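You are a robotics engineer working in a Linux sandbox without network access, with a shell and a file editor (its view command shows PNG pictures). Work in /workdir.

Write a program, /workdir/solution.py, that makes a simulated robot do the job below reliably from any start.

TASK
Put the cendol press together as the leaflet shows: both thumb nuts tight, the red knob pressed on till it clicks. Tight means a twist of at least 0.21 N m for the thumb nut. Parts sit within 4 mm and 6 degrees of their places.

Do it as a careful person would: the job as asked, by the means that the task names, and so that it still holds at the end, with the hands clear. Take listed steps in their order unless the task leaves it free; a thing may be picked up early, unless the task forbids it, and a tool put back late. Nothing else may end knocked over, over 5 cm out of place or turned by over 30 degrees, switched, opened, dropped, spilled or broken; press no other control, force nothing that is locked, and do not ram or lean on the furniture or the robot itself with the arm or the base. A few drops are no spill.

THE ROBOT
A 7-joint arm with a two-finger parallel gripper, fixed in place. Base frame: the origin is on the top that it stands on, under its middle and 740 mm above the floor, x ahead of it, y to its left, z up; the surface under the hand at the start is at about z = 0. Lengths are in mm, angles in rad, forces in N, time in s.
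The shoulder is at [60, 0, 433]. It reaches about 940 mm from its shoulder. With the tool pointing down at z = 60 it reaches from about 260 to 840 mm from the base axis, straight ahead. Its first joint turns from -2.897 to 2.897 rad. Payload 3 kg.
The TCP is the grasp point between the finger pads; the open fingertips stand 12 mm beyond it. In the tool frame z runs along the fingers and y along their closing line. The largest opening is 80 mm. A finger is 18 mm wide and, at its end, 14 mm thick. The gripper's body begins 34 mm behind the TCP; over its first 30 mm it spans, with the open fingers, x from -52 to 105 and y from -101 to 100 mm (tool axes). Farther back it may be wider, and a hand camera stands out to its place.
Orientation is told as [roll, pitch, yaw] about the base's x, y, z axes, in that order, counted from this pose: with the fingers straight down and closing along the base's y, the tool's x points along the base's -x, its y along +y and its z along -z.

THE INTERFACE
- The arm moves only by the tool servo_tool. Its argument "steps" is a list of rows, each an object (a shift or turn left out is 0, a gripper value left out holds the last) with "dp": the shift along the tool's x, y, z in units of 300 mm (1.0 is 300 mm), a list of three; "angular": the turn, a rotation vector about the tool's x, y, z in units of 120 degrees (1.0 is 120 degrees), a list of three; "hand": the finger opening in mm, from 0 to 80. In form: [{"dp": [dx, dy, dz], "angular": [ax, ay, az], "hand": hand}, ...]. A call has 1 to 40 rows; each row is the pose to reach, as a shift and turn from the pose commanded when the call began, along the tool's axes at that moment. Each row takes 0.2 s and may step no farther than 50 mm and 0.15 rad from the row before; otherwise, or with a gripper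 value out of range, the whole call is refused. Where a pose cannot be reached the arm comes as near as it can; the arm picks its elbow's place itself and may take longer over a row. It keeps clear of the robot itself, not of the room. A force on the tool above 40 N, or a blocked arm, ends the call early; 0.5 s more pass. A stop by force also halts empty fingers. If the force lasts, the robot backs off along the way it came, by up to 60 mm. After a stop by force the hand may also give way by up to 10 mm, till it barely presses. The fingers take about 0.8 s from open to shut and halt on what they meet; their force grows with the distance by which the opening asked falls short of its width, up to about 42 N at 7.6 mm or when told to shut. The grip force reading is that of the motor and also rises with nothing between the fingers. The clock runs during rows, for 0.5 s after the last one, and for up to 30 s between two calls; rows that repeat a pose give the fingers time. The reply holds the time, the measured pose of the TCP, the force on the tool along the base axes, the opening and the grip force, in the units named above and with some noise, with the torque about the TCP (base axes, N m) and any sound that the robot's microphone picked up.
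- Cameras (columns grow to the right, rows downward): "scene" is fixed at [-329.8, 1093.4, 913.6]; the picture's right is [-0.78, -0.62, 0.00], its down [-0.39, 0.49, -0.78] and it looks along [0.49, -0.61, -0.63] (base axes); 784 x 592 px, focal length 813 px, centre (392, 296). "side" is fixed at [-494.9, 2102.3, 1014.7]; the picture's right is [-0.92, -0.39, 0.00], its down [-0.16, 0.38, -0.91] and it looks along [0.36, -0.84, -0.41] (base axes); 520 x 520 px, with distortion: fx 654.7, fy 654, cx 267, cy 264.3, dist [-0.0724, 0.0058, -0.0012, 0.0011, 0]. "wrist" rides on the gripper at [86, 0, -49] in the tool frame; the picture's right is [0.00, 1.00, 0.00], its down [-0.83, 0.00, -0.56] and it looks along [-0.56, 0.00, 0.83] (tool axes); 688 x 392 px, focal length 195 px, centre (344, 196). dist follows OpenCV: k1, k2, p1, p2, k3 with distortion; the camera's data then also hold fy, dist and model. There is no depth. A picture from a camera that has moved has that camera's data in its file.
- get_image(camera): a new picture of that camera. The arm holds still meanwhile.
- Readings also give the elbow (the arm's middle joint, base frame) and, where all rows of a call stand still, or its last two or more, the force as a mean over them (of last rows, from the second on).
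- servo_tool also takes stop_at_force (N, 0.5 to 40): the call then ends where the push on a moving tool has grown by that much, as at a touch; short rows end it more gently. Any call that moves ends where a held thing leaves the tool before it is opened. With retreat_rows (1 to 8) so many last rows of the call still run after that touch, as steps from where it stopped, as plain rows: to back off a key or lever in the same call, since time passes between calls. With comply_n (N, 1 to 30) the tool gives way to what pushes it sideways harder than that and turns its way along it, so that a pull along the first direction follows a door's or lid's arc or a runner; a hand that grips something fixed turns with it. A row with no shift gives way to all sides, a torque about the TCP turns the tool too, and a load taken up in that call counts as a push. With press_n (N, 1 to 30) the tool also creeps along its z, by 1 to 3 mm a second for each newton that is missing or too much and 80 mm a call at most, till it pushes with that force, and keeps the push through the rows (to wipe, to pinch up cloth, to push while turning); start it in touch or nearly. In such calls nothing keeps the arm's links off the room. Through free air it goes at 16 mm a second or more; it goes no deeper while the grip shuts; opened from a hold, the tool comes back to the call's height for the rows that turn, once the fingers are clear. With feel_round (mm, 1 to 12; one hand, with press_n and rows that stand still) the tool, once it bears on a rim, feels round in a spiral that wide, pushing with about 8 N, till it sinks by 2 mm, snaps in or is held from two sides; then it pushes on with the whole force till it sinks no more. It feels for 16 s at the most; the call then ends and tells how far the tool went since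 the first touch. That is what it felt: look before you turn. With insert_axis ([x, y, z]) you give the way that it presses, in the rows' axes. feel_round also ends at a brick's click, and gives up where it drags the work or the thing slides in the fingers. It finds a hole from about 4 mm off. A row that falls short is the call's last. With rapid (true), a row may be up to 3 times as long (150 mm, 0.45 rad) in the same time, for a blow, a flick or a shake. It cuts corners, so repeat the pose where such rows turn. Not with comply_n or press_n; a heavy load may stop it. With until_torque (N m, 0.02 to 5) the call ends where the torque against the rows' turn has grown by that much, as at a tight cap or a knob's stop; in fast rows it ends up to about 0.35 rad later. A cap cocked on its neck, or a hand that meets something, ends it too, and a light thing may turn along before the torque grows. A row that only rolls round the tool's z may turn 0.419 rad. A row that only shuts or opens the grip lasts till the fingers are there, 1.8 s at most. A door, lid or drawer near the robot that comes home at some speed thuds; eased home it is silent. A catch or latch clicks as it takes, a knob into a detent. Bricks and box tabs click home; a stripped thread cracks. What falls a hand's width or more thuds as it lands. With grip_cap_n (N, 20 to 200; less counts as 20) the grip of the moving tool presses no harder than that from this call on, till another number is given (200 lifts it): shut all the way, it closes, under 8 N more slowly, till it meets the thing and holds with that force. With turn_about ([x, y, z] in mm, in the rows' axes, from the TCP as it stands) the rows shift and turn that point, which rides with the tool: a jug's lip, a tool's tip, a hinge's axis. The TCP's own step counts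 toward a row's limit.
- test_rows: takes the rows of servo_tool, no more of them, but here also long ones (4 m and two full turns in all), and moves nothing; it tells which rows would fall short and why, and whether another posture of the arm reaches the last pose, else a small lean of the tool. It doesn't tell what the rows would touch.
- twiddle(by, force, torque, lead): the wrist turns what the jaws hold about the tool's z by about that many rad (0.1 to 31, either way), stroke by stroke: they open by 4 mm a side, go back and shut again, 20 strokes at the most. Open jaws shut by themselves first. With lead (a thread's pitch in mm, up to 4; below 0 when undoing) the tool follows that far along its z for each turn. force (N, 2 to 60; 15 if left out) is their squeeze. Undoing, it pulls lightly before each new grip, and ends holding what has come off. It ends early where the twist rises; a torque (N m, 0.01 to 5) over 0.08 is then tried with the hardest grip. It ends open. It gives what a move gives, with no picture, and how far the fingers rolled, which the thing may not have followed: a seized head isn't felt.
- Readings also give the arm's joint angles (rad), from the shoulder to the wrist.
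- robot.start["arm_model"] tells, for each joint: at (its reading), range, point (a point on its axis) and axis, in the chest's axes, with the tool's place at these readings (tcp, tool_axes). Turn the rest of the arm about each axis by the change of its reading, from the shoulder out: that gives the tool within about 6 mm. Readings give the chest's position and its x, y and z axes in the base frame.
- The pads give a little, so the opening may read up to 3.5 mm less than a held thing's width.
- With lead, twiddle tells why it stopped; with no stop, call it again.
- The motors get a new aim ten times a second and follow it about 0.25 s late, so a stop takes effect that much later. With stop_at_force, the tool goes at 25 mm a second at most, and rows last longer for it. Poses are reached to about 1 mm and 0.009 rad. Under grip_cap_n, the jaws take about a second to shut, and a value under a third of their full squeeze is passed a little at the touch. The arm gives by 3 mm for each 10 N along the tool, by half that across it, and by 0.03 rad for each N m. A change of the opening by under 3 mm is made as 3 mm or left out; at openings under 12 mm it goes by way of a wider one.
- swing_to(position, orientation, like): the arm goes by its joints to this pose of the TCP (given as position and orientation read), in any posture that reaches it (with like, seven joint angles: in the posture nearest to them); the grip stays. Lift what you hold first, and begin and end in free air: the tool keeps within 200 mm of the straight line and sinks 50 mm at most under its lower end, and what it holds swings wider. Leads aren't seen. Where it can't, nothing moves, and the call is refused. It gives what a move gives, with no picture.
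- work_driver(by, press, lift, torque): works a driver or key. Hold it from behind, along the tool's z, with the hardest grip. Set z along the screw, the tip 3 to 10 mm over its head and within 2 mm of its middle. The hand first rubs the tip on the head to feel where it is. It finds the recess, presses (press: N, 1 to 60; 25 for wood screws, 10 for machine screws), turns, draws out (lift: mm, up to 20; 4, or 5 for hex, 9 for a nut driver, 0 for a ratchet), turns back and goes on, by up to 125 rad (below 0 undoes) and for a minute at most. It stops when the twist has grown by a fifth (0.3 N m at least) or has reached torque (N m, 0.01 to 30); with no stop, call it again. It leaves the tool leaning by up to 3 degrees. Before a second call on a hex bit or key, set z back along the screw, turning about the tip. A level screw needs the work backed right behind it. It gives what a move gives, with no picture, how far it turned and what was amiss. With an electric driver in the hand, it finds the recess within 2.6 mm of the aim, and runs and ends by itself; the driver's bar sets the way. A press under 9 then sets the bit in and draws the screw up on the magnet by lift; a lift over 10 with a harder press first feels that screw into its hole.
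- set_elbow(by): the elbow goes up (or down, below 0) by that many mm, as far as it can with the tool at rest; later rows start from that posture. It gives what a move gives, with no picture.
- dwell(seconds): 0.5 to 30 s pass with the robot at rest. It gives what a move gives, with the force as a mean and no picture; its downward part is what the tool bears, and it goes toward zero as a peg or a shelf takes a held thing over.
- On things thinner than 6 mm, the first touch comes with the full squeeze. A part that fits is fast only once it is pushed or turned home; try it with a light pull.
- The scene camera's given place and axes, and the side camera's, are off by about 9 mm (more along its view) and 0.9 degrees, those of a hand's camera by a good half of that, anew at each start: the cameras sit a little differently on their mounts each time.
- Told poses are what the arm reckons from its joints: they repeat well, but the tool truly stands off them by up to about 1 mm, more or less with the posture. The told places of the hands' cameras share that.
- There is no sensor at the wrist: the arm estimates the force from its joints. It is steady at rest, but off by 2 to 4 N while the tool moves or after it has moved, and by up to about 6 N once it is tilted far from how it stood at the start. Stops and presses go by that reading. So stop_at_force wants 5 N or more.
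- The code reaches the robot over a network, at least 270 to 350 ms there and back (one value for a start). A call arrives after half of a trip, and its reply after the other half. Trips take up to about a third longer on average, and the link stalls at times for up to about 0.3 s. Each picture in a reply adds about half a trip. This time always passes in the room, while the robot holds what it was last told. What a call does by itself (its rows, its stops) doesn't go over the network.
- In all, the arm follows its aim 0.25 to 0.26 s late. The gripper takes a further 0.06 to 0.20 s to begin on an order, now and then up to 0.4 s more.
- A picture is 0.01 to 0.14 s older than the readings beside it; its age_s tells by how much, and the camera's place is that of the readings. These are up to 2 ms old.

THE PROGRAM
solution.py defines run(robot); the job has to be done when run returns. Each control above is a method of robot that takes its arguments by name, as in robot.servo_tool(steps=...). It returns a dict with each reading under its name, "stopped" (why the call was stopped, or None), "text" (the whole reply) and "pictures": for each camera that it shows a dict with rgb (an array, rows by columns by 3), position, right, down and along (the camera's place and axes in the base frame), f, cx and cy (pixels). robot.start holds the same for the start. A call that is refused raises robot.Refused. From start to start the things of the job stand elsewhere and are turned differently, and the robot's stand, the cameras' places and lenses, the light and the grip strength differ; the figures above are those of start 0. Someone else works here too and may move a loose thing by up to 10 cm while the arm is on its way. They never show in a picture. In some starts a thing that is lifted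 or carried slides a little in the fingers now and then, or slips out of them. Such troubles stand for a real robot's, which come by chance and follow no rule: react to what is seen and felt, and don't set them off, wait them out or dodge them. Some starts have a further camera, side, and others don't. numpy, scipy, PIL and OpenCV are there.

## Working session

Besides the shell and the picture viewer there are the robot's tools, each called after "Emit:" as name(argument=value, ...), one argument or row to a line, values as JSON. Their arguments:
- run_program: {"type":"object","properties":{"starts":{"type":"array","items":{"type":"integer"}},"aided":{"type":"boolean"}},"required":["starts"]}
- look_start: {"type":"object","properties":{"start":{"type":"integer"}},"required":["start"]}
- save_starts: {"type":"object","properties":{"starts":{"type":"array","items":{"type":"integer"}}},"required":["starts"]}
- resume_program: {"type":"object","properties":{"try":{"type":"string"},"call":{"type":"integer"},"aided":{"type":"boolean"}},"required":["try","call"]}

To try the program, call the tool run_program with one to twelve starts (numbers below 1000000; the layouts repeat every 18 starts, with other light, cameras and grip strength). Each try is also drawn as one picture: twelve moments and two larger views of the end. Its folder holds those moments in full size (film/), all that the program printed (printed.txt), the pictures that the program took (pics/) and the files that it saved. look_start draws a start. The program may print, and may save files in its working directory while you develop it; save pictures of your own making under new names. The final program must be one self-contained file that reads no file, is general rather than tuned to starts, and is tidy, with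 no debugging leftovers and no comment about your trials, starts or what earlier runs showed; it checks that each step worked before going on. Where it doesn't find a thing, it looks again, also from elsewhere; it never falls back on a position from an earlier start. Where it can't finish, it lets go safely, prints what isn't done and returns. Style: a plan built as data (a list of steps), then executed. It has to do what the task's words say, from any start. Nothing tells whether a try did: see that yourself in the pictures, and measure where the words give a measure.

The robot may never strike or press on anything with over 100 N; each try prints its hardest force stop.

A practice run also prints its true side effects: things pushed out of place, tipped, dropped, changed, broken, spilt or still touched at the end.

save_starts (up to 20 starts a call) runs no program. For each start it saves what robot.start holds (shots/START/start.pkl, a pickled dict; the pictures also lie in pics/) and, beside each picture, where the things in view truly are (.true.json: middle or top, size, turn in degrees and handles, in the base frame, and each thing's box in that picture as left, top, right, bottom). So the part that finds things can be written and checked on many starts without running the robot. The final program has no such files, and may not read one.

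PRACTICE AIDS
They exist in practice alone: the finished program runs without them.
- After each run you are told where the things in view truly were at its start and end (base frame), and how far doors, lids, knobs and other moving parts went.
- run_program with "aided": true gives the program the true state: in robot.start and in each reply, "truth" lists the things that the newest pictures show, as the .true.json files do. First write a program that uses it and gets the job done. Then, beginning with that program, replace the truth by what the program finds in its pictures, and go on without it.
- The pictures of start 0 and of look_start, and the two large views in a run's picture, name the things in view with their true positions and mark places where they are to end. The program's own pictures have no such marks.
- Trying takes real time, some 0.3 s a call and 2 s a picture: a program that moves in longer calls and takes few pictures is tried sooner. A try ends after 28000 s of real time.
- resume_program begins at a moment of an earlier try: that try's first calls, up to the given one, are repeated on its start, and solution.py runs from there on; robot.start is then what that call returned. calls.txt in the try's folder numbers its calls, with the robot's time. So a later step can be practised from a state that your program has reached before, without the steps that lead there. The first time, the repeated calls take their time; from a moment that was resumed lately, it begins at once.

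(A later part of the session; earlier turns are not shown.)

```bash
cd /workdir && wc -l src/*.py && cat src/a_*.py src/b_*.py src/c_*.py
```

```text
  149 src/a_geometry.py
   86 src/b_things.py
  128 src/c_kinematics.py
   85 src/d_arm.py
  179 src/e_pilot.py
   98 src/f_looks.py
  144 src/g_view.py
  199 src/h_eyes.py
  136 src/i_scout.py
   63 src/j_parts.py
  329 src/k_fitter.py
   37 src/l_plan.py
 1633 total
"""Assemble the cendol press.

The hand camera is calibrated on the spot, the parts are found by fitting their edges to its
pictures, and every move is checked against a model of what stands on the table. The job itself
is the list PLAN at the end of the file. Lengths are in mm; poses are 4 x 4 matrices.
"""
import re
from copy import copy
from dataclasses import dataclass, replace
from functools import lru_cache
from itertools import islice, product

import cv2
import numpy as np
from scipy.linalg import block_diag
from scipy.optimize import least_squares
from scipy.spatial.transform import Rotation

# ------------------------------------------------------------------------------------ geometry

UP = np.array([0.0, 0.0, 1.0])


class Trouble(Exception):
    """A step did not go as it should."""


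def shift(x=0.0, y=0.0, z=0.0):
    pose = np.eye(4)
    pose[:3, 3] = x, y, z
    return pose


def turn(x=0.0, y=0.0, z=0.0):
    """The pose that turns by a rotation vector in degrees."""
    pose = np.eye(4)
    pose[:3, :3] = cv2.Rodrigues(np.radians([x, y, z]))[0]
    return pose


def nudge(six):
    """A small motion from three shifts and three turns in degrees."""
    return shift(*six[:3]) @ turn(*six[3:])


def inverse(pose):
    back = np.eye(4)
    back[:3, :3] = pose[:3, :3].T
    back[:3, 3] = -pose[:3, :3].T @ pose[:3, 3]
    return back


def apply(pose, points):
    return np.asarray(points, float) @ pose[:3, :3].T + pose[:3, 3]


def rotation_vector(pose):
    return Rotation.from_matrix(pose[:3, :3]).as_rotvec()


def motion(pose):
    """The reverse of nudge."""
    return np.r_[pose[:3, 3], np.degrees(rotation_vector(pose))]


def heading(pose):
    return np.degrees(np.arctan2(pose[1, 0], pose[0, 0]))


def lean(pose):
    return np.degrees(np.arccos(np.clip(pose[2, 2], -1, 1)))


def wrap(degrees, period=360.0):
    return (degrees + period / 2) % period - period / 2


def length(vectors):
    return np.linalg.norm(vectors, axis=-1)


def unit(vectors):
    return vectors / np.maximum(length(vectors), 1e-9)[..., None]


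def apart(a, b):
    """The level distance between two poses."""
    return length(a[:2, 3] - b[:2, 3])


def between(start, end, pace, turning):
    """Even steps from one pose to another, of at most `pace` mm and `turning` degrees."""
    step = motion(inverse(start) @ end)
    count = int(max(length(step[:3]) / pace, length(step[3:]) / turning)) + 1
    return [start @ nudge(step * (i + 1) / count) for i in range(count)]


def at_height(pose, z):
    return shift(z=z - pose[2, 3]) @ pose


def upright(pose, z):
    return shift(*pose[:2, 3], z) @ turn(z=heading(pose))


def ring(radius, z, count):
    angle = (np.arange(count) + 0.5) * 2 * np.pi / count
    return np.c_[radius * np.cos(angle), radius * np.sin(angle), np.full(count, float(z))]


class Box:
    """A solid block, given by its spans in the axes of `pose`."""

    def __init__(self, x, y, z, pose=np.eye(4)):
        spans = np.array([x, y, z], float)
        self.half = abs(spans[:, 1] - spans[:, 0]) / 2
        self.pose = pose @ shift(*spans.mean(1))
        self.back = inverse(self.pose)

    def distance(self, points):
        beyond = abs(apply(self.back, points)) - self.half
        return length(np.maximum(beyond, 0)) + np.minimum(beyond.max(-1), 0)

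    def skin(self, step):
        axes = [np.linspace(-h, h, int(np.ceil(2 * h / step)) + 1) for h in self.half]
        grid = np.stack(np.meshgrid(*axes), -1).reshape(-1, 3)
        return apply(self.pose, grid[(abs(grid) > self.half - 1e-6).any(1)])


class Tube:
    """An upright cylinder, with a bore if one is given."""

    def __init__(self, radius, z, bore=0.0, x=0.0, y=0.0):
        self.radius, self.bore, self.z = radius, bore, z
        self.axis = np.array([x, y, 0.0])

    def distance(self, points):
        out = np.hypot(points[..., 0] - self.axis[0], points[..., 1] - self.axis[1])
        side = np.maximum(out - self.radius, self.bore - out if self.bore else -np.inf)
        end = np.maximum(self.z[0] - points[..., 2], points[..., 2] - self.z[1])
        return (np.hypot(np.maximum(side, 0), np.maximum(end, 0))
                + np.minimum(np.maximum(side, end), 0))

    def skin(self, step):
        count = max(6, int(2 * np.pi * self.radius / step))
        levels = np.linspace(*self.z, int(np.ceil((self.z[1] - self.z[0]) / step)) + 1)
        return np.vstack([ring(self.radius, z, count) for z in levels]) + self.axis


# ----------------------------------------------------------------------- the things on the table
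# Each thing has its origin in the middle of its foot and its length along x.

POST = 76.0
POST_TOP = 178.0


def tray_solids(x, y):
    return [Box((-x, x), (-y, y), (0, 4))] + [
        solid for s in (-1, 1) for solid in (Box((s * (x - 4), s * x), (-y, y), (0, 14)),
                                             Box((-x, x), (s * (y - 4), s * y), (0, 14)))]


SOLIDS = {
    "base": [Box((-100, 100), (-60, 60), (0, 18))] + [
        Tube(radius, (18, top), x=x) for x in (-POST, POST)
        for radius, top in ((10, 70), (4, POST_TOP))],
    "post": [Tube(4, (70, POST_TOP))],
    "bowl": [Tube(34, (0, 4)), Tube(40, (4, 14), 31), Tube(47, (14, 27), 38),
             Tube(52, (27, 41), 46)],
    "cradle": [Box((-92, -20), (-29, 29), (0, 8)), Box((20, 92), (-29, 29), (0, 8)),
               Box((-20, 20), (-29, -20), (0, 8)), Box((-20, 20), (20, 29), (0, 8))],
    "spacer": [Tube(10, (0, 74))],
    "sieve": [Tube(21.5, (0, 7)), Tube(29, (7, 11)), Tube(29, (7, 21), 25)],
    "barrel": [Tube(24, (0, 60), 21)],
    "plunger": [Tube(20.5, (0, 14)), Tube(4, (14, 138)), Tube(2.5, (138, 148))],
    "lid": [Tube(20, (0, 6), 4.3), Tube(26.8, (6, 16), 4.3)],
    "yoke": [Box((-92, 92), (-14, 14), (0, 12))],
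    "nut": [Tube(8, (0, 6)), Tube(14.5, (6, 16))],
    "knob": [Tube(10.5, (0, 13)), Tube(19.8, (13.5, 25.5)), Tube(14, (25, 31))],
    "ribbed tray": tray_solids(120, 130) + [
        solid for s in (-1, 1) for solid in (Box((s * 51, s * 59), (-115, 15), (0, 19)),
                                             Tube(4, (0, 17), x=s * 75, y=75))],
    "blue tray": tray_solids(130, 130),
    "leaflet": [Box((-212, 212), (0, 60), (-30, 299), shift(y=-97) @ turn(x=-27))],
    "fence": [Box((-1200, 1200), (0, 400), (0, 1200))],
    "unseen": [Box((-1000, 1000), (-1000, 1000), (0, 270))],
    "stand": [Box((-260, 146), (-130, 216), (70, 100)), Tube(125, (0, 70)),
              Box((-100, 75), (-98, 98), (100, 240)), Tube(99, (100, 245), x=60),
              Tube(72, (245, 490), x=60)],
}
# The ends of thin rods, which could pass between the points of a skin.
TIPS = {"base": [(x, 0, POST_TOP - 2 - down) for x in (-POST, POST) for down in range(0, 60, 8)],
        "plunger": [(0, 0, 145 - down) for down in range(0, 60, 8)]}
UNREAL = ("fence", "unseen")    # space that the arm keeps out of, though nothing shows there


@lru_cache(maxsize=None)
def skin(kind):
    step = 40 if kind in ("stand", "leaflet") + UNREAL else 7
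    return np.vstack([solid.skin(step) for solid in SOLIDS[kind]])


@lru_cache(maxsize=None)
def bounds(kind):
    return skin(kind).min(0), skin(kind).max(0)


def height(kind):
    return bounds(kind)[1][2]


@dataclass(eq=False)
class Thing:
    kind: str
    pose: np.ndarray
    seat: np.ndarray = None     # its pose on the base, once it is built in

    def distance(self, points, within=30.0):
        """How far each point is from the thing, up to `within`."""
        local = apply(inverse(self.pose), points)
        low, high = bounds(self.kind)
        near = ((local > low - within - 2) & (local < high + within + 2)).all(-1)
        distance = np.full(near.shape, float(within))
        if near.any():
            distance[near] = np.minimum(within, np.min(
                [solid.distance(local[near]) for solid in SOLIDS[self.kind]], 0))
        return distance


def clearance(points, things, radii=0.0, within=30.0):
    """The least gap that points, or spheres round them, leave to the table and the things."""
    gaps = [thing.distance(points, within + np.max(radii)) for thing in things]
    return (np.min(gaps + [points[:, 2]], 0) - radii).min()


# ------------------------------------------------------------------------------- the arm's build

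SHOULDER = np.array([60.0, 0.0, 433.0])
UPPER_ARM = np.array([82.5, 0.0, 316.0])
FOREARM = np.array([-82.5, 0.0, 384.0])
WRIST_TO_TCP = np.array([-88.0, 0.0, 207.0])
JOINT_RANGE = np.array([[-2.862, 2.862], [-1.728, 1.728], [-2.862, 2.862], [0.105, 3.037],
                        [-2.862, 2.862], [-0.576, 3.124], [-3.648, 2.077]])
JOINT_EASE = np.array([0.6, 0.4, 0.6, 0.16, 0.6, 0.25, 0.5])
CAMERA = np.array([85.0, 0.0, -49.0])
DOWN = turn(y=180)


def about(axis, angles):
    """Rotation matrices about y or z."""
    a, b = {"z": (0, 1), "y": (2, 0)}[axis]
    matrices = np.tile(np.eye(3), np.shape(angles) + (1, 1))
    matrices[..., a, a] = matrices[..., b, b] = np.cos(angles)
    matrices[..., b, a] = np.sin(angles)
    matrices[..., a, b] = -np.sin(angles)
    return matrices


def forward(joints):
    """The tool's pose, and spheres (centre, radius) that cover the forearm and the wrist."""
    upper = about("z", joints[0]) @ about("y", joints[1]) @ about("z", joints[2])
    fore = upper @ about("y", joints[3])
    last = fore @ about("z", joints[4]) @ about("y", joints[5])
    wrist = SHOULDER + upper @ UPPER_ARM + fore @ FOREARM
    pose = shift(*(wrist + last @ WRIST_TO_TCP))
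    pose[:3, :3] = last @ about("z", joints[6])
    spheres = [[*(wrist - back * fore[:, 2] + side * last[:, 1]), radius]
               for back, side, radius in ((0, 0, 58), (0, 70, 55), (70, 80, 45), (140, 60, 45),
                                          (210, 20, 58))]
    spheres += [[*apply(pose, (0, 0, -back)), 54] for back in (165, 205, 245)]
    return pose, np.array(spheres)


def shoulder_gap(joints):
    """The gap that the wrist and the hand leave to the arm's own shoulder."""
    pose, spheres = forward(joints)
    points = np.vstack([spheres[:, :3], apply(pose, hand_skin(0))]) - SHOULDER
    axis = about("z", joints[0])[:, 1]
    gaps = length(points - np.clip(points @ axis, -75, 75)[:, None] * axis) - 55
    return min((gaps[:len(spheres)] - spheres[:, 3]).min(), gaps.min() - 5)


def postures(pose):
    """Joint angles that reach a pose, with the strain of each, the easiest first."""
    q7 = np.tile(np.linspace(*JOINT_RANGE[6], 240), 2)
    branch = np.repeat([1, -1], 240)
    last = pose[:3, :3] @ about("z", -q7)
    span = pose[:3, 3] - last @ WRIST_TO_TCP - SHOULDER
    a, b = length(UPPER_ARM), length(FOREARM)
    kink = np.arctan2(UPPER_ARM[0], UPPER_ARM[2]) - np.arctan2(FOREARM[0], FOREARM[2])
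    with np.errstate(invalid="ignore"):
        q4 = kink + np.arccos((length(span) ** 2 - a * a - b * b) / (2 * a * b))
        in_fore = about("y", -q4) @ UPPER_ARM + FOREARM
        in_last = np.einsum("nji,nj->ni", last, span)
        q6 = (branch * np.arccos(in_fore[:, 2] / np.hypot(in_last[:, 0], in_last[:, 2]))
              - np.arctan2(in_last[:, 0], in_last[:, 2]))
    bent = np.einsum("nij,nj->ni", about("y", q6), in_last)
    q5 = wrap(np.arctan2(0, in_fore[:, 0]) - np.arctan2(bent[:, 1], bent[:, 0]), 2 * np.pi)
    upper = last @ about("y", -q6) @ about("z", -q5) @ about("y", -q4)
    found = []
    for sign in (1, -1):
        found.append(np.c_[np.arctan2(sign * upper[:, 1, 2], sign * upper[:, 0, 2]),
                           sign * np.arccos(np.clip(upper[:, 2, 2], -1, 1)),
                           np.arctan2(sign * upper[:, 2, 1], -sign * upper[:, 2, 0]),
                           q4, q5, wrap(q6, 2 * np.pi), q7])
    joints = np.vstack(found)
    sideways = np.tile(upper @ UPPER_ARM @ unit(np.cross(UP, pose[:3, 3] - SHOULDER)), 2)
    room = np.minimum(joints - JOINT_RANGE[:, 0], JOINT_RANGE[:, 1] - joints)
    strain = (4 * (np.maximum(1 - room / JOINT_EASE, 0) ** 2).sum(1) + (sideways / 90) ** 2
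              + 0.1 * joints[:, 2] ** 2 + 0.3 * joints[:, 4] ** 2)
    raised = np.tile((upper @ UPPER_ARM)[:, 2], 2) > -40
    good = np.flatnonzero((room > 0.02).all(1) & raised & (abs(sideways) < 190))
    good = good[np.argsort(strain[good])]
    return joints[good], strain[good]


def easiest_posture(poses):
    """The posture at the first pose from which the arm best passes through the others."""
    start, strain = (values[:40] for values in postures(poses[0]))
    at = start
    for pose in poses[1:]:
        joints, later = postures(pose)
        if not len(joints) or not len(at):
            return None, np.inf
        change = (at[:, None] - joints) * (0.3, 1, 0.3, 0, 1, 0, 1)
        cost = later + 2 * (change ** 2).sum(-1)
        at, strain = joints[cost.argmin(1)], np.maximum(strain, cost.min(1))
    return (start[strain.argmin()], strain.min()) if len(start) else (None, np.inf)


def leaned_out(pose):
    """The pose, leaned away from the robot until the arm need not fold up to reach it."""
    axis = unit(np.cross(UP, pose[:3, 3] - SHOULDER))
    for angle in range(0, 45, 3):
        leaned = shift(*pose[:3, 3]) @ turn(*(angle * axis)) @ shift(*-pose[:3, 3]) @ pose
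        shoulder = apply(inverse(leaned), SHOULDER)
        if length(WRIST_TO_TCP + (length(shoulder[:2]), 0, shoulder[2])) > 240:
            break
    return leaned


@lru_cache(maxsize=None)
def hand_solids(opening):
    """The hand with its camera and fingers, in the tool's axes."""
    solids = [Box((-21, 21), (-102, 102), (-34, -50)), Box((-25, 25), (-104, 104), (-50, -72)),
              Box((-31, 31), (-102, 102), (-72, -112)), Box((-48, 48), (-98, 98), (-112, -150)),
              Box((-56, -22), (-18, 18), (-43, -85)),
              Box((0, 66), (-5, 5), (-5, 5), shift(31, 0, -97) @ turn(y=-23)),
              Box((-13, 13), (-13, 13), (-13, 13), shift(98, 0, -67) @ turn(y=-34))]
    for side in (-1, 1):
        face = side * opening / 2
        solids += [Box((-9, 9), (face, face + side * 14), (12, -6)),
                   Box((-10, 10), (face + side * 9, face + side * 20), (-6, -14)),
                   Box((-11, 11), (face + side * 13, face + side * 26), (-14, -34))]
    return solids


@lru_cache(maxsize=None)
def hand_skin(opening):
    return np.vstack([solid.skin(5 if solid.half.max() < 40 else 8 if solid.pose[2, 3] > -70 else 14)
                      for solid in hand_solids(opening)])
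```

```bash
cd /workdir && cat src/d_*.py src/e_*.py
```

```text
# ------------------------------------------------------------------------------ moving the arm

class Arm:
    """The robot's controls, taking poses in the base frame."""

    def __init__(self, robot):
        self.robot = robot
        self.heard = ""
        self.read(robot.start)
        self.aim = self.pose
        self.opening = round(self.width)

    def read(self, reply):
        self.reply = reply
        self.pose = shift(*reply["position"]) @ DOWN
        self.pose[:3, :3] = (Rotation.from_euler("xyz", reply["orientation"]).as_matrix()
                             @ self.pose[:3, :3])
        self.joints = np.array(reply["joint angles"])
        self.force = np.array(reply.get("mean force", reply["ft_force"]))
        self.width = reply["width"]
        self.heard += str(reply.get("heard") or "")

    def follow(self, poses, **options):
        """Run one call through the poses; true if it got to the last one."""
        steps = [inverse(self.aim) @ pose for pose in poses]
        self.read(self.robot.servo_tool(steps=[
            {"dp": (step[:3, 3] / 300).tolist(), "hand": float(self.opening),
             "angular": (rotation_vector(step) / np.radians(120)).tolist()}
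            for step in steps], **options))
        self.fell_short = "out of reach" in self.reply["text"]
        done = not self.reply["stopped"] and not self.fell_short
        if done:
            self.aim = poses[-1]
        elif "on the row's line" in (self.reply["stopped"] or ""):
            row = min(int(re.search(r"row (\d+)", self.reply["stopped"])[1]), len(poses))
            before, after = ([self.aim] + list(poses))[row - 1:row + 1]
            way = unit(after[:3, 3] - before[:3, 3])
            self.aim = shift(*(way * (way @ (self.pose - after)[:3, 3]))) @ after
        else:
            self.aim = self.pose
        return done

    def through(self, goals, pace=25.0, turning=7.0, **options):
        """Go straight from pose to pose; true if nothing stopped the arm."""
        poses = [pose for start, end in zip([self.aim] + goals, goals)
                 for pose in between(start, end, pace, turning)]
        return all(self.follow(poses[i:i + 40], **options) for i in range(0, len(poses), 40))

    def move(self, goal, pace=25.0, turning=7.0, **options):
        return self.through([goal], pace, turning, **options)

    def go(self, goal, pace=15.0, **options):
        """Go straight to a pose where nothing should be in the way."""
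        if not self.move(goal, pace, **options):
            raise Trouble("the arm was stopped on its way")

    def set_fingers(self, opening, grip_cap_n=200):
        self.opening = int(round(opening))
        self.follow([self.aim], grip_cap_n=grip_cap_n)

    def swing(self, joints):
        pose = forward(joints)[0]
        angles = Rotation.from_matrix((pose @ DOWN)[:3, :3]).as_euler("xyz")
        self.read(self.robot.swing_to(position=pose[:3, 3].tolist(), orientation=angles.tolist(),
                                      like=joints.tolist()))
        self.aim = self.pose if self.reply["stopped"] else pose
        return not self.reply["stopped"]

    def trace(self, start, end):
        """Lead the tool along the way that a swing between two postures would take."""
        count = int(abs(end - start).max() / 0.05) + 2
        return self.through([forward(joints)[0] for joints in np.linspace(start, end, count)[1:]])

    def settle(self, goal, points, within=0.35, tries=6):
        """Correct the aim until points that ride with the tool are level with where `goal` puts them."""
        for _ in range(tries):
            error = apply(goal, points) - apply(self.pose, points)
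            if length(error[:, :2]).max() < within:
                break
            middle = apply(self.pose, points).mean(0)
            spin = np.degrees(rotation_vector(goal @ inverse(self.pose)))[2] * (len(points) > 1)
            self.follow([shift(*(middle + 0.7 * error.mean(0))) @ turn(z=0.6 * spin)
                         @ shift(*-middle) @ self.aim])


def tool(yaw=0.0, tilt=0.0, roll=0.0):
    """Fingers down, turned about the vertical, then tipped toward the camera or sideways."""
    return turn(z=yaw) @ DOWN @ turn(y=tilt) @ turn(x=roll)


def bearing(point):
    return np.degrees(np.arctan2(point[1] - SHOULDER[1], point[0] - SHOULDER[0]))


def posture_near(pose, joints):
    found, strain = postures(pose)
    return found[np.argmin(strain + 3 * ((found - joints) ** 2).sum(1))] if len(found) else None


@dataclass
class Way:
    """Poses that the hand passes through, from free air down to its work."""
    cost: float
    poses: list
    opening: int
    joints: np.ndarray = None   # the posture to begin in


class Pilot(Arm):
    """The arm among the things: it plans its ways so as to touch none of them."""

    def __init__(self, robot):
        super().__init__(robot)
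        self.things = [Thing("stand", np.eye(4))]
        self.held = None
        self.hold = None    # the held thing's pose in the tool's axes
        self.tried = []     # poses at which the hand has worked without success

    def others(self, *but):
        return [thing for thing in self.things if thing is not self.held and thing not in but]

    def hand_gap(self, pose, opening, things, load=False, within=30.0):
        """The gap between the hand, with its load if asked, and the things."""
        points = hand_skin(opening)
        if load and self.held:
            points = np.vstack([points, apply(self.hold, skin(self.held.kind))])
        gap = clearance(apply(pose, points), things, within=within)
        tips = [apply(inverse(pose) @ thing.pose, TIPS[thing.kind]) for thing in things
                if thing.kind in TIPS and apart(pose, thing.pose) < 260]
        if tips and gap > 0:
            tips = np.vstack(tips)
            gap = min(gap, *(solid.distance(tips).min() - 4 for solid in hand_solids(opening)))
        return gap

    def wrist_gap(self, joints):
        spheres = forward(joints)[1]
        return min(clearance(spheres[:, :3], self.others(), spheres[:, 3]), shoulder_gap(joints))

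    def gap(self, joints):
        return min(self.hand_gap(forward(joints)[0], round(self.width), self.others(), load=True),
                   self.wrist_gap(joints))

    def aloft(self, joints):
        """The posture straight above this one that first has room for a swing."""
        pose, best = forward(joints)[0], (self.gap(joints), joints)
        for rise in range(30, 270, 30):
            joints = posture_near(leaned_out(shift(z=rise) @ pose), joints)
            if best[0] >= 25 or joints is None or self.gap(joints) < min(best[0], 1):
                break
            best = max(best, (self.gap(joints), joints), key=lambda pair: pair[0])
        return best[1]

    def routes(self, goal, detours):
        """Chains of postures from here to the goal, the shortest first."""
        def ways_out(joints):
            pose = forward(joints)[0]
            out = (pose[:3, 3] - SHOULDER) * (1, 1, 0)
            lane = shift(*(unit(out) * np.clip(length(out), 380, 480) - out))
            ways = [[]]
            for level in (250, 400, 330):
                high = shift(z=max(level - pose[2, 3], 0)) @ pose
                above, aside = (posture_near(leaned_out(via), joints) for via in (high, lane @ high))
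                ways += [[above], [aside], [above, aside]]
            for detour in detours:
                beside = posture_near(shift(*detour) @ pose, joints)
                ways += [[beside], [beside, aside]]
            return [way for way in ways if all(posture is not None for posture in way)]
        routes = [np.array([self.joints, *first, *last[::-1], goal])
                  for first, last in product(ways_out(self.joints), ways_out(goal))]
        return sorted(routes, key=lambda route: (abs(np.diff(route, axis=0)).max(1) + 0.2).sum())

    def clear_route(self, goal):
        wanted = min(22, self.gap(self.joints) - 3, self.gap(goal) - 3)

        @lru_cache(maxsize=None)
        def least_gap(a, b):
            count = int(abs(np.subtract(a, b)).max() / 0.07) + 2
            least = np.inf
            for i in sorted(range(1, count), key=lambda i: i * 0.618 % 1):
                least = min(least, self.gap(np.add(a, np.subtract(b, a) * i / count)))
                if least < wanted / 2:
                    break
            return least
        for detours in ([], ring(130, 0, 8)):
            for gap, route in product((wanted, wanted / 2), self.routes(goal, detours)):
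                if all(least_gap(tuple(a), tuple(b)) >= gap for a, b in zip(route, route[1:])):
                    return route
        raise Trouble("the arm has no clear way")

    def swing_along(self, route):
        for start, end in zip(route, route[1:]):
            stages = np.linspace(start, end, int(abs(end - start).max() / 1.4) + 2)
            for first, last in zip(stages, stages[1:]):
                try:
                    done = self.swing(last) or ("robot's body" in self.reply["stopped"]
                                                and self.trace(self.joints, last))
                except self.robot.Refused:
                    done = self.trace(first, last)
                if not done:
                    raise Trouble("the arm was stopped on its way")

    def travel(self, joints):
        """Up into free air, across by the joints, and straight down to the posture."""
        clear = self.aloft(self.joints)
        if clear is not self.joints:
            self.move(forward(clear)[0], pace=15)
        above = self.aloft(joints)
        self.swing_along(self.clear_route(above))
        if above is not joints:
            self.go(forward(joints)[0])

    def room(self, poses, opening, *but, load=False):
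        """The least gap that the hand leaves to the things as it goes straight from pose to pose."""
        least, things = np.inf, self.others(*but)
        for start, end in zip(poses[-1:] + poses[::-1], poses[::-1]):
            for pose in between(start, end, 20, 8):
                least = min(least, self.hand_gap(pose, round(opening), things, load, 14))
                if least < 0:
                    return least
        return least

    def ease(self, poses):
        """The best posture for passing through the poses, and what it costs the arm."""
        joints, strain = easiest_posture(poses)
        gap = 0 if joints is None else min(map(self.wrist_gap, (joints, posture_near(poses[-1], joints))))
        if gap < 6:
            return None, np.inf
        return joints, strain + 30 / gap - 1 + 0.25 * abs(joints - self.joints).max()

    def choose(self, ways, *but):
        """The way that leaves the hand most room and costs the arm least, or None."""
        def crowding(poses, opening):
            room = self.room(poses, opening, *but)
            return 8 / room if room > 1 else np.inf

        def bound(way):
            steps = (motion(inverse(pose) @ way.poses[-1]) for pose in self.tried)
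            return (way.cost + crowding(way.poses[-1:], way.opening)
                    + sum(length(step) < 20 for step in steps))
        best, least = None, np.inf
        for cost, way in sorted(((bound(way), way) for way in ways), key=lambda pair: pair[0]):
            if cost >= least:
                break
            way.joints, strain = self.ease(way.poses)
            if cost + strain < least:
                cost += crowding(way.poses, way.opening) - crowding(way.poses[-1:], way.opening)
                if cost + strain < least:
                    best, least = way, cost + strain
        return best and replace(best, cost=least)

    def gaze(self, point, distance, yaw, tilt):
        """Bring the camera before a point, about as asked; false if there is no room for that."""
        sight = CAMERA + distance * apply(turn(y=-21), UP)
        for limit, more_yaw, more_tilt in product((2.5, 6), (0, 30, -30), (0, 10, -10, 20, -20)):
            pose = (shift(*point) @ tool(bearing(point) + yaw + more_yaw, tilt + more_tilt)
                    @ shift(*-sight))
            if self.hand_gap(pose, round(self.width), self.others(), load=True) > 24:
                joints, cost = self.ease([pose])
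                if cost < limit:
                    self.travel(joints)
                    return True
        return False
```

```bash
cd /workdir && cat src/f_*.py src/g_*.py src/h_*.py
```

```text
# ------------------------------------------------------------------------ what the things look like
# An edge is a set of rows: a point, the edge's direction, and for the flank of a cylinder how far
# the outline lies beside that point.

def rim(radius, z, x=0.0):
    points = ring(radius, z, max(14, int(1.8 * radius)))
    return np.c_[points + (x, 0, 0), unit(np.cross(UP, points)), np.zeros(len(points))]


def flank(radius, low, high, x=0.0):
    return np.array([[x, 0, z, 0, 0, 1, side * radius] for side in (-1, 1)
                     for z in np.linspace(low, high, int((high - low) / 5) + 3)])


def oblong(x, y, z, corner, step=5):
    rows = [[t, side * y, z, 1, 0, 0, 0] for side in (-1, 1)
            for t in np.linspace(corner - x, x - corner, int(2 * x / step))]
    rows += [[side * x, t, z, 0, 1, 0, 0] for side in (-1, 1)
             for t in np.linspace(corner - y, y - corner, max(10, int(2 * y / step)))]
    return np.array(rows, float)


def on_sheet(rows, right, up):
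    """Points or edges drawn on the leaflet's sloping sheet."""
    slope = turn(x=63)
    points = apply(shift(y=-97) @ slope @ shift(right, up), rows[:, :3])
    return points if rows.shape[1] == 3 else np.c_[points, apply(slope, rows[:, 3:6]), rows[:, 6]]


def spots(xs, ys, z):
    return np.array([(a * x, b * y, z) for x, y, a, b in product(xs, ys, (-1, 1), (-1, 1))], float)


EDGE_LISTS = {
    "base": [oblong(99.8, 59.8, 17.7, 6), rim(37.9, 23)] + [
        edge for x in (-POST, POST)
        for edge in (rim(9.9, 70, x), flank(9.8, 25, 66, x), flank(3.8, 80, 174, x))],
    "post": [flank(3.9, 120, 150), flank(3.9, 154, 164), flank(3.9, 166, 176), rim(3.9, POST_TOP)],
    "bowl": [rim(52.2, 40.7)],
    "cradle": [oblong(92, 29.1, 8, 8), rim(22.6, 7.5), rim(4.5, 7.6, -POST), rim(4.5, 7.6, POST)],
    "spacer": [rim(9.9, 74), rim(4.3, 74), flank(9.8, 4, 70), rim(9.9, 0)],
    "sieve": [rim(29.2, 21), rim(25.5, 20), flank(29, 9, 19), rim(28.8, 7), rim(21.5, 0)],
    "barrel": [rim(21, 60), rim(24, 60), flank(24, 6, 56), rim(24, 0)],
    "plunger": [rim(20.5, 14.4), rim(20.5, 0), flank(3.9, 18, 136), flank(2.5, 140, 146)],
    "lid": [rim(26.8, 16), rim(4.3, 16), rim(4.3, 0), rim(26.9, 6.3)],
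    "yoke": [oblong(92, 14.1, 12, 6), oblong(92, 13.9, 0, 6)] + [
        rim(4.5, 11.6, x) for x in (-POST, 0, POST)],
    "nut": [rim(14.5, 16), rim(4.1, 16), flank(14.6, 8, 14), rim(14.6, 6.5)],
    "knob": [rim(19.9, 25.6), rim(19.6, 13.7), flank(19.8, 15, 24)],
    "ribbed tray": [oblong(120, 130, 14, 20, 10)],
    "blue tray": [oblong(128.2, 128.2, 14, 20, 10)],
    "leaflet": [on_sheet(oblong(210, 148.5, 0, 5, 14), 0, 153.5),
                on_sheet(oblong(45.5, 28, 0, 3), 151.5, 50)],
}
EDGES = {kind: np.vstack(edges) for kind, edges in EDGE_LISTS.items()}

# Ranges of hue, saturation and brightness, with the table taken as grey of brightness 1.
COLOURS = {
    "green": ((125, 155), (0.15, 0.6), (0.4, 1.05)),
    "blue": ((200, 228), (0.16, 0.5), (0.45, 1.2)),
    "red": ((-10, 9), (0.42, 1), (0.4, 2)),
    "brass": ((33, 56), (0.48, 1), (0.35, 2.5)),
    "wood": ((19, 28), (0.45, 0.75), (0.35, 1.3)),
    "beige": ((25, 42), (0.19, 0.36), (0.45, 1.25)),
    "cream": ((22, 46), (0.11, 0.26), (0.9, 2)),
    "white": ((-60, 50), (0.03, 0.13), (1.05, 2.5)),
    "steel": ((-80, 40), (0.025, 0.1), (0.6, 2)),
    "black": ((-90, 270), (0, 0.36), (0, 0.45)),
    "dark": ((-90, 270), (0, 1), (0, 0.38)),
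}

# Each thing's colour, with points that show it and points round the thing that do not.
PATCHES = {
    "base": ("green", spots((15, 50, 90), (20, 50), 18), oblong(112, 72, 18, 20, 40)[:, :3]),
    "bowl": ("cream", np.r_[ring(46, 39, 14), ring(22, 30, 6)], ring(60, 41, 14)),
    "cradle": ("steel", spots((30, 58, 85), (8, 22), 8),
               np.r_[oblong(101, 38, 8, 12, 40)[:, :3], ring(8, 6, 8)]),
    "spacer": ("black", np.r_[ring(6, 72, 6), ring(5, 40, 4), ring(6, 4, 6)], ring(16, 74, 14)),
    "sieve": ("brass", np.r_[ring(25, 19, 12), ring(12, 15, 4)], ring(36, 21, 12)),
    "barrel": ("dark", np.r_[ring(16, 60, 10), ring(6, 60, 3)], ring(24, 60, 14)),
    "plunger": ("white", ring(15, 14, 10), ring(28, 14, 10)),
    "lid": ("green", np.r_[ring(22, 15, 10), ring(11, 15, 5)], ring(34, 16, 12)),
    "yoke": ("wood", spots((12, 38, 62, 86), (8,), 11), oblong(101, 24, 12, 10, 40)[:, :3]),
    "nut": ("brass", ring(9.5, 15, 8), ring(21, 16, 10)),
    "knob": ("red", np.r_[ring(15, 24, 8), ring(5, 28, 3)], ring(27, 25, 10)),
    "ribbed tray": ("beige", np.r_[spots((30, 70, 108), (119,), 6), spots((108,), (25, 75), 6),
                                   spots((20, 55), (35,), 4) + (0, 65, 0)],
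                    np.r_[oblong(132, 142, 12, 20, 60)[:, :3],
                          spots((35, 60, 80), (15,), 27) - (0, 22, 0),
                          spots((15, 45, 80), (5,), 31) - (0, 95, 0)]),
    "blue tray": ("blue", spots((40, 116), (40, 116), 6), oblong(141, 141, 12, 20, 60)[:, :3]),
    "leaflet": ("white", on_sheet(np.r_[spots((8, 94, 108, 196), (30, 60), 0),
                                        spots((20, 90, 200), (3,), 0) - (0, 140, 0)], 0, 153),
                on_sheet(np.r_[oblong(222, 160, 0, 20, 40)[:, :3],
                               spots((12, 36), (8, 20), 0) + (151, -103, 0)], 0, 153)),
}


class View:
    """One picture of the hand camera."""

    def __init__(self, picture, eyes):
        self.eyes, arm = eyes, eyes.arm
        self.tool = told_pose(picture) @ inverse(eyes.told_mount)
        self.opening = round(arm.width)
        self.focal = picture["f"]
        self.centre = np.array([picture["cx"], picture["cy"]]) - 0.5
        self.rgb = cv2.GaussianBlur(picture["rgb"].astype(np.float32), (0, 0), 0.6)
        self.load = [Thing(arm.held.kind, self.tool @ arm.hold)] if arm.held else []
        self.tints = {}
        self.mask()

    def camera(self):
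        return self.tool @ self.eyes.mount

    def pixels(self, points):
        """Where points, given in the camera's axes, show in the picture."""
        return points[..., :2] / np.maximum(points[..., 2:], 1e-3) * self.focal + self.centre

    def mask(self):
        """Mark where the picture is free of the hand, and also of the robot's stand."""
        def without(mask, solids, pose):
            for solid in solids:
                points = apply(inverse(self.camera()) @ pose, solid.skin(20))
                points = points[points[:, 2] > 25]
                if len(points) > 2:
                    cv2.fillConvexPoly(mask, cv2.convexHull(self.pixels(points).astype(int)), 0)
            return cv2.erode(mask, np.ones((5, 5), np.uint8))
        frame = np.pad(np.ones(np.subtract(self.rgb.shape[:2], 6), np.uint8), 3)
        self.free = without(frame, hand_solids(self.opening), self.tool)
        self.table = without(self.free.copy(), SOLIDS["stand"], np.eye(4))

    def riding(self):
        """The view as if taken from where the hand is now, which is true of what the hand holds."""
        view = copy(self)
        view.tool, view.load = self.eyes.arm.pose, []
        return view

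    def at(self, image, pixels):
        rows, columns = image.shape[:2]
        return image[np.clip(pixels[..., 1] + 0.5, 0, rows - 1).astype(int),
                     np.clip(pixels[..., 0] + 0.5, 0, columns - 1).astype(int)]

    def tint(self, colour, points):
        """How well the picture has a colour at points of the room, and which of them it shows."""
        if colour not in self.tints:
            hsv = cv2.cvtColor(cv2.blur(self.rgb, (3, 3)) / self.eyes.grey, cv2.COLOR_RGB2HSV)
            hsv[..., 0] = wrap(hsv[..., 0] - 90) + 90
            low, high = np.array(COLOURS[colour], np.float32).T
            soft = np.array([6, 0.3 * low[1] + 0.005, 0.12], np.float32)
            self.tints[colour] = np.clip(1 + np.minimum(hsv - low, high - hsv) / soft, 0, 1).prod(-1)
        pixels = self.pixels(apply(inverse(self.camera()), points))
        shown = self.at(self.table if colour in ("black", "dark") else self.free, pixels)
        return self.at(self.tints[colour], pixels) * shown, shown

    def steps(self, pixels, normals, reach):
        """How sharply the colour changes across edges, each half pixel from -reach to reach."""
        offsets = np.arange(-reach - 0.5, reach + 0.6, 0.5)
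        spots = (pixels[:, None] + normals[:, None] * offsets[:, None]).astype(np.float32)
        along = (normals[:, None, ::-1] * (1, -1)).astype(np.float32)
        strips = [cv2.remap(self.rgb, spots + side * along, None, cv2.INTER_CUBIC,
                            borderMode=cv2.BORDER_REPLICATE) for side in (-1, 0, 1)]
        colour = sum(strips) / 3
        change = length(colour[:, 2:] - colour[:, :-2]) - 0.4 * length(strips[2] - strips[0])[:, 1:-1]
        return offsets[1:-1], np.maximum(change, 0) / (colour.mean((1, 2))[:, None] + 20)


def told_pose(picture):
    pose = shift(*picture["position"])
    axes = np.c_[picture["right"], picture["down"], picture["along"]]
    pose[:3, :3] = Rotation.from_matrix(axes).as_matrix()
    return pose


def hidden(points, eye, things, margin):
    """Which of the points lie behind one of the things."""
    ways = np.r_[1, 2, 3.5, 5, 7, 9, np.arange(12, 260, 5.0)]
    span = length(eye - points)[:, None]
    rays = points[:, None] + unit(eye - points)[:, None] * np.minimum(ways, span)[..., None]
    behind = np.zeros(len(points), bool)
    for thing in things:
        if thing.kind not in UNREAL:
            behind |= thing.distance(rays, 2.0).min(1) < margin
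    return behind


class Outline:
    """The edge points of a thing that one view shows."""

    def __init__(self, kind, pose, view, blockers):
        self.view = view
        points, ways, beside = np.split(EDGES[kind], (3, 6), axis=1)
        eye = view.camera()[:3, 3]
        toward = (apply(inverse(pose), eye) - points) * (1, 1, 0)
        near = np.minimum(abs(beside) / length(toward)[:, None], 1)
        points = (points + abs(beside) * near * unit(toward)
                  + beside * np.sqrt(1 - near ** 2) * np.cross(UP, unit(toward)))
        placed = apply(pose, points)
        seen = apply(inverse(view.camera()), placed)
        shown = ((near[:, 0] < 0.8) & (seen[:, 2] > 20) & (view.at(view.free, view.pixels(seen)) > 0)
                 & (length(np.cross(unit(placed - eye), ways @ pose[:3, :3].T)) > 0.2)
                 & (placed[:, 2] > 2))
        shown[shown] = ~hidden(placed[shown], eye, [Thing(kind, pose)], -0.3)
        shown[shown] = ~hidden(placed[shown], eye, blockers + view.load, 1.2)
        self.points, self.ways, self.index = points[shown], ways[shown], np.flatnonzero(shown)

    def project(self, pose):
        local = inverse(self.view.camera()) @ pose
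        seen = apply(local, self.points)
        pixels = self.view.pixels(seen)
        ways = unit(self.view.pixels(seen + 0.1 * self.ways @ local[:3, :3].T) - pixels)
        normals = ways[:, ::-1] * (1, -1)
        slope = np.c_[normals, -(normals * seen[:, :2]).sum(1) / seen[:, 2]]
        slope *= self.view.focal / seen[:, 2:]
        own = slope @ local[:3, :3]
        self.by_thing = np.c_[own, np.radians(np.cross(self.points, own))]
        self.by_camera = -np.c_[slope, np.radians(np.cross(seen, slope))]
        return pixels, normals

    def misses(self, pose, reach):
        """How far from each point the picture has an edge, in pixels, and how distinct that is."""
        offsets, steps = self.view.steps(*self.project(pose), reach + 0.5)
        before, step, after = steps[:, :-2], steps[:, 1:-1], steps[:, 2:]
        peaks = np.where((step >= before) & (step > after), step, 0)
        best = (np.sqrt(peaks) * np.exp(-0.7 * (offsets[1:-1] / reach) ** 2)).argmax(1)
        before, step, after, peak = (values[np.arange(len(best)), best]
                                     for values in (before, step, after, peaks))
        between = 0.25 * (after - before) / np.maximum(2 * step - before - after, 1e-6)
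        return (offsets[1:-1][best] + np.clip(between, -0.25, 0.25),
                np.clip((peak - 0.025) / 0.09, 0, 1))

    def votes(self, pose, moves):
        """How much edge the points would lie on after each of several small moves."""
        pixels, normals = self.project(pose)
        moved = moves @ self.by_thing.T
        reach = min(np.ceil(abs(moved).max()) + 1, 60)
        steps = self.view.steps(pixels, normals, reach)[1]
        strength = steps / (steps + 0.15)
        columns = np.round(2 * (np.clip(moved, -reach, reach) + reach)).astype(int)
        return strength[np.arange(len(pixels)), columns].sum(1)


# For things that are not round: the turn after which they look the same.
PERIODS = {"base": 180, "cradle": 180, "yoke": 180, "blue tray": 90, "ribbed tray": 360,
           "leaflet": 360}
LONG = ("cradle", "yoke")
SURE = 0.5      # the score from which a fit counts as the thing
GONE = 0.25     # the score under which a thing is taken to have left its place
FLOORS = {"base": 18.0, "blue tray": 4.0, "ribbed tray": 4.0}


class Fit:
    """A thing's pose, drawn onto its edges in some views.

    `play` tells how far it may be expected to stray from the first guess, in the three shifts and
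    the three turns of the axes `pivot`.
    """

    def __init__(self, kind, pose, views, blockers, play=None, pivot=np.eye(4)):
        self.kind, self.pose, self.guess = kind, pose, pose
        self.views, self.blockers = views, blockers
        self.from_pivot = np.array([motion(pivot @ nudge(six) @ inverse(pivot)) * 100
                                    for six in np.eye(6) / 100]).T
        standing = (20, 20, 0.5, 0.05, 0.05, 20 if kind in PERIODS else 0.01)
        self.play = np.array(standing if play is None else play)
        self.trace()

    def trace(self):
        outlines = [Outline(self.kind, self.pose, view, self.blockers) for view in self.views]
        self.outlines = [outline for outline in outlines if len(outline.points) > 5]
        self.count = sum(len(outline.points) for outline in self.outlines)

    def snap(self, *reaches):
        """Take the best pose on a grid that reaches so far in the three shifts and three turns."""
        count = 13 if np.count_nonzero(reaches) < 4 else 9
        grid = np.stack(np.meshgrid(*(np.linspace(-reach, reach, count if reach else 1)
                                      for reach in reaches)), -1).reshape(-1, 6) @ self.from_pivot.T
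        if self.outlines:
            votes = sum(outline.votes(self.pose, grid) for outline in self.outlines)
            self.guess = self.pose = self.pose @ nudge(grid[votes.argmax()])
            self.trace()
        return self

    def equations(self, reach):
        """Weighted rows: the effect of the thing's motion and of the camera's, and the miss."""
        rows, agreed = [], 0.0
        for outline in self.outlines:
            miss, distinct = outline.misses(self.pose, reach)
            weight = np.sqrt(distinct) / (1 + (2 * miss / reach) ** 2) / 0.7
            rows.append(np.c_[outline.by_thing, outline.by_camera, miss] * weight[:, None])
            agreed += (distinct * np.exp(-miss ** 2)).sum()
        self.quality = agreed / max(self.count, 1)
        back = np.c_[np.eye(6, 12), motion(inverse(self.pose) @ self.guess)]
        rows.append(np.linalg.solve(self.from_pivot, back) / self.play[:, None])
        return np.vstack(rows)

    def refine(self, reaches=(3, 2.5, 2, 1.5, 1.5)):
        for reach in reaches:
            rows = self.equations(reach)
            self.pose = self.pose @ nudge(np.linalg.lstsq(rows[:, :6], rows[:, 12], rcond=None)[0])
        return self

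    def or_snapped(self, margin, *reaches):
        """The refined fit, or one refined after a snap if that is better by the margin."""
        other = copy(self).snap(*reaches).refine()
        return other if other.quality > self.refine().quality + margin else self

    def strayed(self, pose):
        """By how many pixels the edges lie off those of another pose."""
        step = motion(inverse(pose) @ self.pose)
        return np.sqrt(sum(((outline.by_thing @ step) ** 2).sum() for outline in self.outlines)
                       / max(self.count, 1))

    def score(self):
        """From 0 to 1, how well edges and colour bear the pose out."""
        colour, inner, _ = PATCHES[self.kind]
        points, right, count = apply(self.pose, inner), 0.5, 1.0
        for outline in self.outlines:
            view = outline.view
            tint, shown = view.tint(colour, points)
            shown = (shown > 0) & ~hidden(points, view.camera()[:3, 3], self.blockers + view.load, -0.5)
            right, count = right + tint[shown].sum(), count + shown.sum()
        return self.quality * np.sqrt(right / count) * self.count / (self.count + 8)


def laid_out(kind, points, places, view):
    """Points of a thing at many places; those in front of a round thing sink to its foot."""
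    laid = places[:, None] + points
    if kind not in PERIODS:
        facing = (view.camera()[:2, 3] - places[:, :2]) @ points[:, :2].T > 0
        laid[..., 2] -= points[:, 2] * (facing & (length(points[:, :2]) > bounds(kind)[1][0] + 3))
    return laid


class Eyes:
    """Finds things in the pictures of the hand camera."""

    def __init__(self, arm):
        self.arm = arm
        self.told_mount = inverse(arm.pose) @ told_pose(arm.robot.start["pictures"]["wrist"])
        self.mount = self.told_mount

    def look(self):
        return View(self.arm.robot.get_image(camera="wrist")["pictures"]["wrist"], self)

    def calibrate(self, base, views):
        """Find how the camera sits on the hand: the base has to stand still from view to view."""
        corners = np.array(list(product((-100, 100), (-60, 60), (18,))))
        sights = []
        for view in views:
            fit = Fit("base", base.pose, [view], self.arm.others(base), (20, 20, 8, 0.4, 0.4, 20))
            fit.snap(24, 24, 0, 0, 0, 7).snap(12, 12, 28, 0, 0, 2).snap(3, 3, 6, 0, 0, 1).refine()
            if fit.count > 100 and fit.quality > 0.4:
                sights.append((view.tool, apply(inverse(view.camera()) @ fit.pose, corners)))
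        if len(sights) < 4:
            raise Trouble("the camera could not be calibrated")

        def misfit(x):
            return np.concatenate([x[:6] / (5, 5, 5, 0.4, 0.4, 0.4)] + [
                (apply(hand @ self.told_mount @ nudge(x[:6]), seen)
                 - apply(base.pose @ nudge((*x[6:8], 0, 0, 0, x[8])), corners)).ravel()
                for hand, seen in sights])
        x = least_squares(misfit, np.zeros(9), loss="soft_l1", diff_step=1e-4).x
        self.mount = self.told_mount @ nudge(x[:6])
        base.pose = base.pose @ nudge((*x[6:8], 0, 0, 0, x[8]))
        self.adjust([base], views)

    def adjust(self, things, views):
        """Refine the things' poses and the camera's place together."""
        fits = [Fit(thing.kind, thing.pose, views, self.arm.others(thing),
                    (20, 20, 0.01, 0.005, 0.005, 20 if thing.kind in PERIODS else 0.01))
                for thing in things]
        for reach in (3, 2, 1.5, 1.5):
            blocks = [fit.equations(reach) for fit in fits]
            shared = np.vstack(blocks)
            step = np.linalg.lstsq(np.c_[block_diag(*(rows[:, :6] for rows in blocks)),
                                         shared[:, 6:12]], shared[:, 12], rcond=None)[0]
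            self.mount = self.mount @ nudge(step[-6:])
            for thing, fit, own in zip(things, fits, step.reshape(-1, 6)):
                thing.pose = fit.pose = fit.pose @ nudge(own)
        for view in views:
            view.mask()

    def balance(self, view):
        """Take the table, the greenest of the plain surfaces in an overview, as grey."""
        colours = cv2.blur(view.rgb, (9, 9))[:230].reshape(-1, 3)
        plain = colours[(np.ptp(colours, axis=1) < 0.2 * colours.max(1)) & (colours.min(1) > 70)]
        green = plain[:, 1] / plain[:, 0]
        self.grey = 1.05 * np.median(plain[green > np.median(green)], 0)

    def resting(self, kind, pose):
        """The pose at the height at which a thing would rest there."""
        supports = [thing for thing in self.arm.things if thing.kind in FLOORS]
        if kind in LONG:
            keel = apply(at_height(pose, 0.5), np.linspace((-85, 0, 0), (85, 0, 0), 60))
            levels = [z for z in (0, 4, 14) if clearance(keel + z * UP, supports) > 0] + [19]
        else:
            levels = [FLOORS[thing.kind] for thing in supports if kind not in PERIODS and all(
                abs(inverse(thing.pose) @ pose)[:2, 3] < bounds(thing.kind)[1][:2])] + [0]
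        return upright(pose, levels[0])

    def proposals(self, kind, views, middle, radius):
        """Poses at which the pictures have a patch of the thing's colour, the best first."""
        colour, inner, outer = PATCHES[kind]
        size = bounds(kind)[1][:2].min()
        step = np.clip(size / 3.5, 4, 14) + 3 * (kind == "yoke")
        grid = np.mgrid[-radius:radius:step, -radius:radius:step, 0:1].reshape(3, -1).T
        grid = grid[length(grid) < radius] + (*middle[:2], 14 if kind in LONG else 2)
        yaws = range(0, PERIODS.get(kind, 1), 10 if size < 100 else 5)
        scores = np.zeros((len(yaws), len(grid)))
        for row, yaw in zip(scores, yaws):
            alive = np.arange(len(grid))
            for points, weight in ((inner, 1.0), (outer, -0.8)):
                points = apply(turn(z=yaw), points)
                right, shown = np.sum([view.tint(colour, laid_out(kind, points, grid[alive], view))
                                       for view in views], (0, 3))
                row[alive] += weight * right / (shown + 0.3 * len(points))
                alive = alive[row[alive] > 0.2]
        best, scores = scores.argmax(0), scores.max(0)
        while scores.max() > 0.12:
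            i = scores.argmax()
            yield shift(*grid[i]) @ turn(z=yaws[best[i]])
            scores[length(grid - grid[i]) < max(size, 16)] = 0

    def find(self, kind, views, middle, radius, but=None):
        """The best fit of a kind of thing within a radius, clear of the things already known."""
        others, fits = [thing for thing in self.arm.others(but) if thing.kind not in UNREAL], []
        for pose in islice(self.proposals(kind, views, middle, radius), 25):
            pose = self.resting(kind, pose)
            core = apply(pose, PATCHES[kind][1])
            if any(thing.distance(core).min() < (3 if thing.kind == kind else -3)
                   for thing in others if "tray" not in thing.kind):
                continue
            fit = Fit(kind, pose, views, others)
            if fit.count > 12:
                reach = 15 if kind in PERIODS else 8
                fits.append(fit.snap(reach, reach, 0, 0, 0, 6 * (kind in PERIODS)).refine())
                if len(fits) == 8 or fits[-1].score() > SURE + 0.1:
                    break
        self.fits = fits  # DEV
        return max(fits, key=Fit.score, default=None)
```

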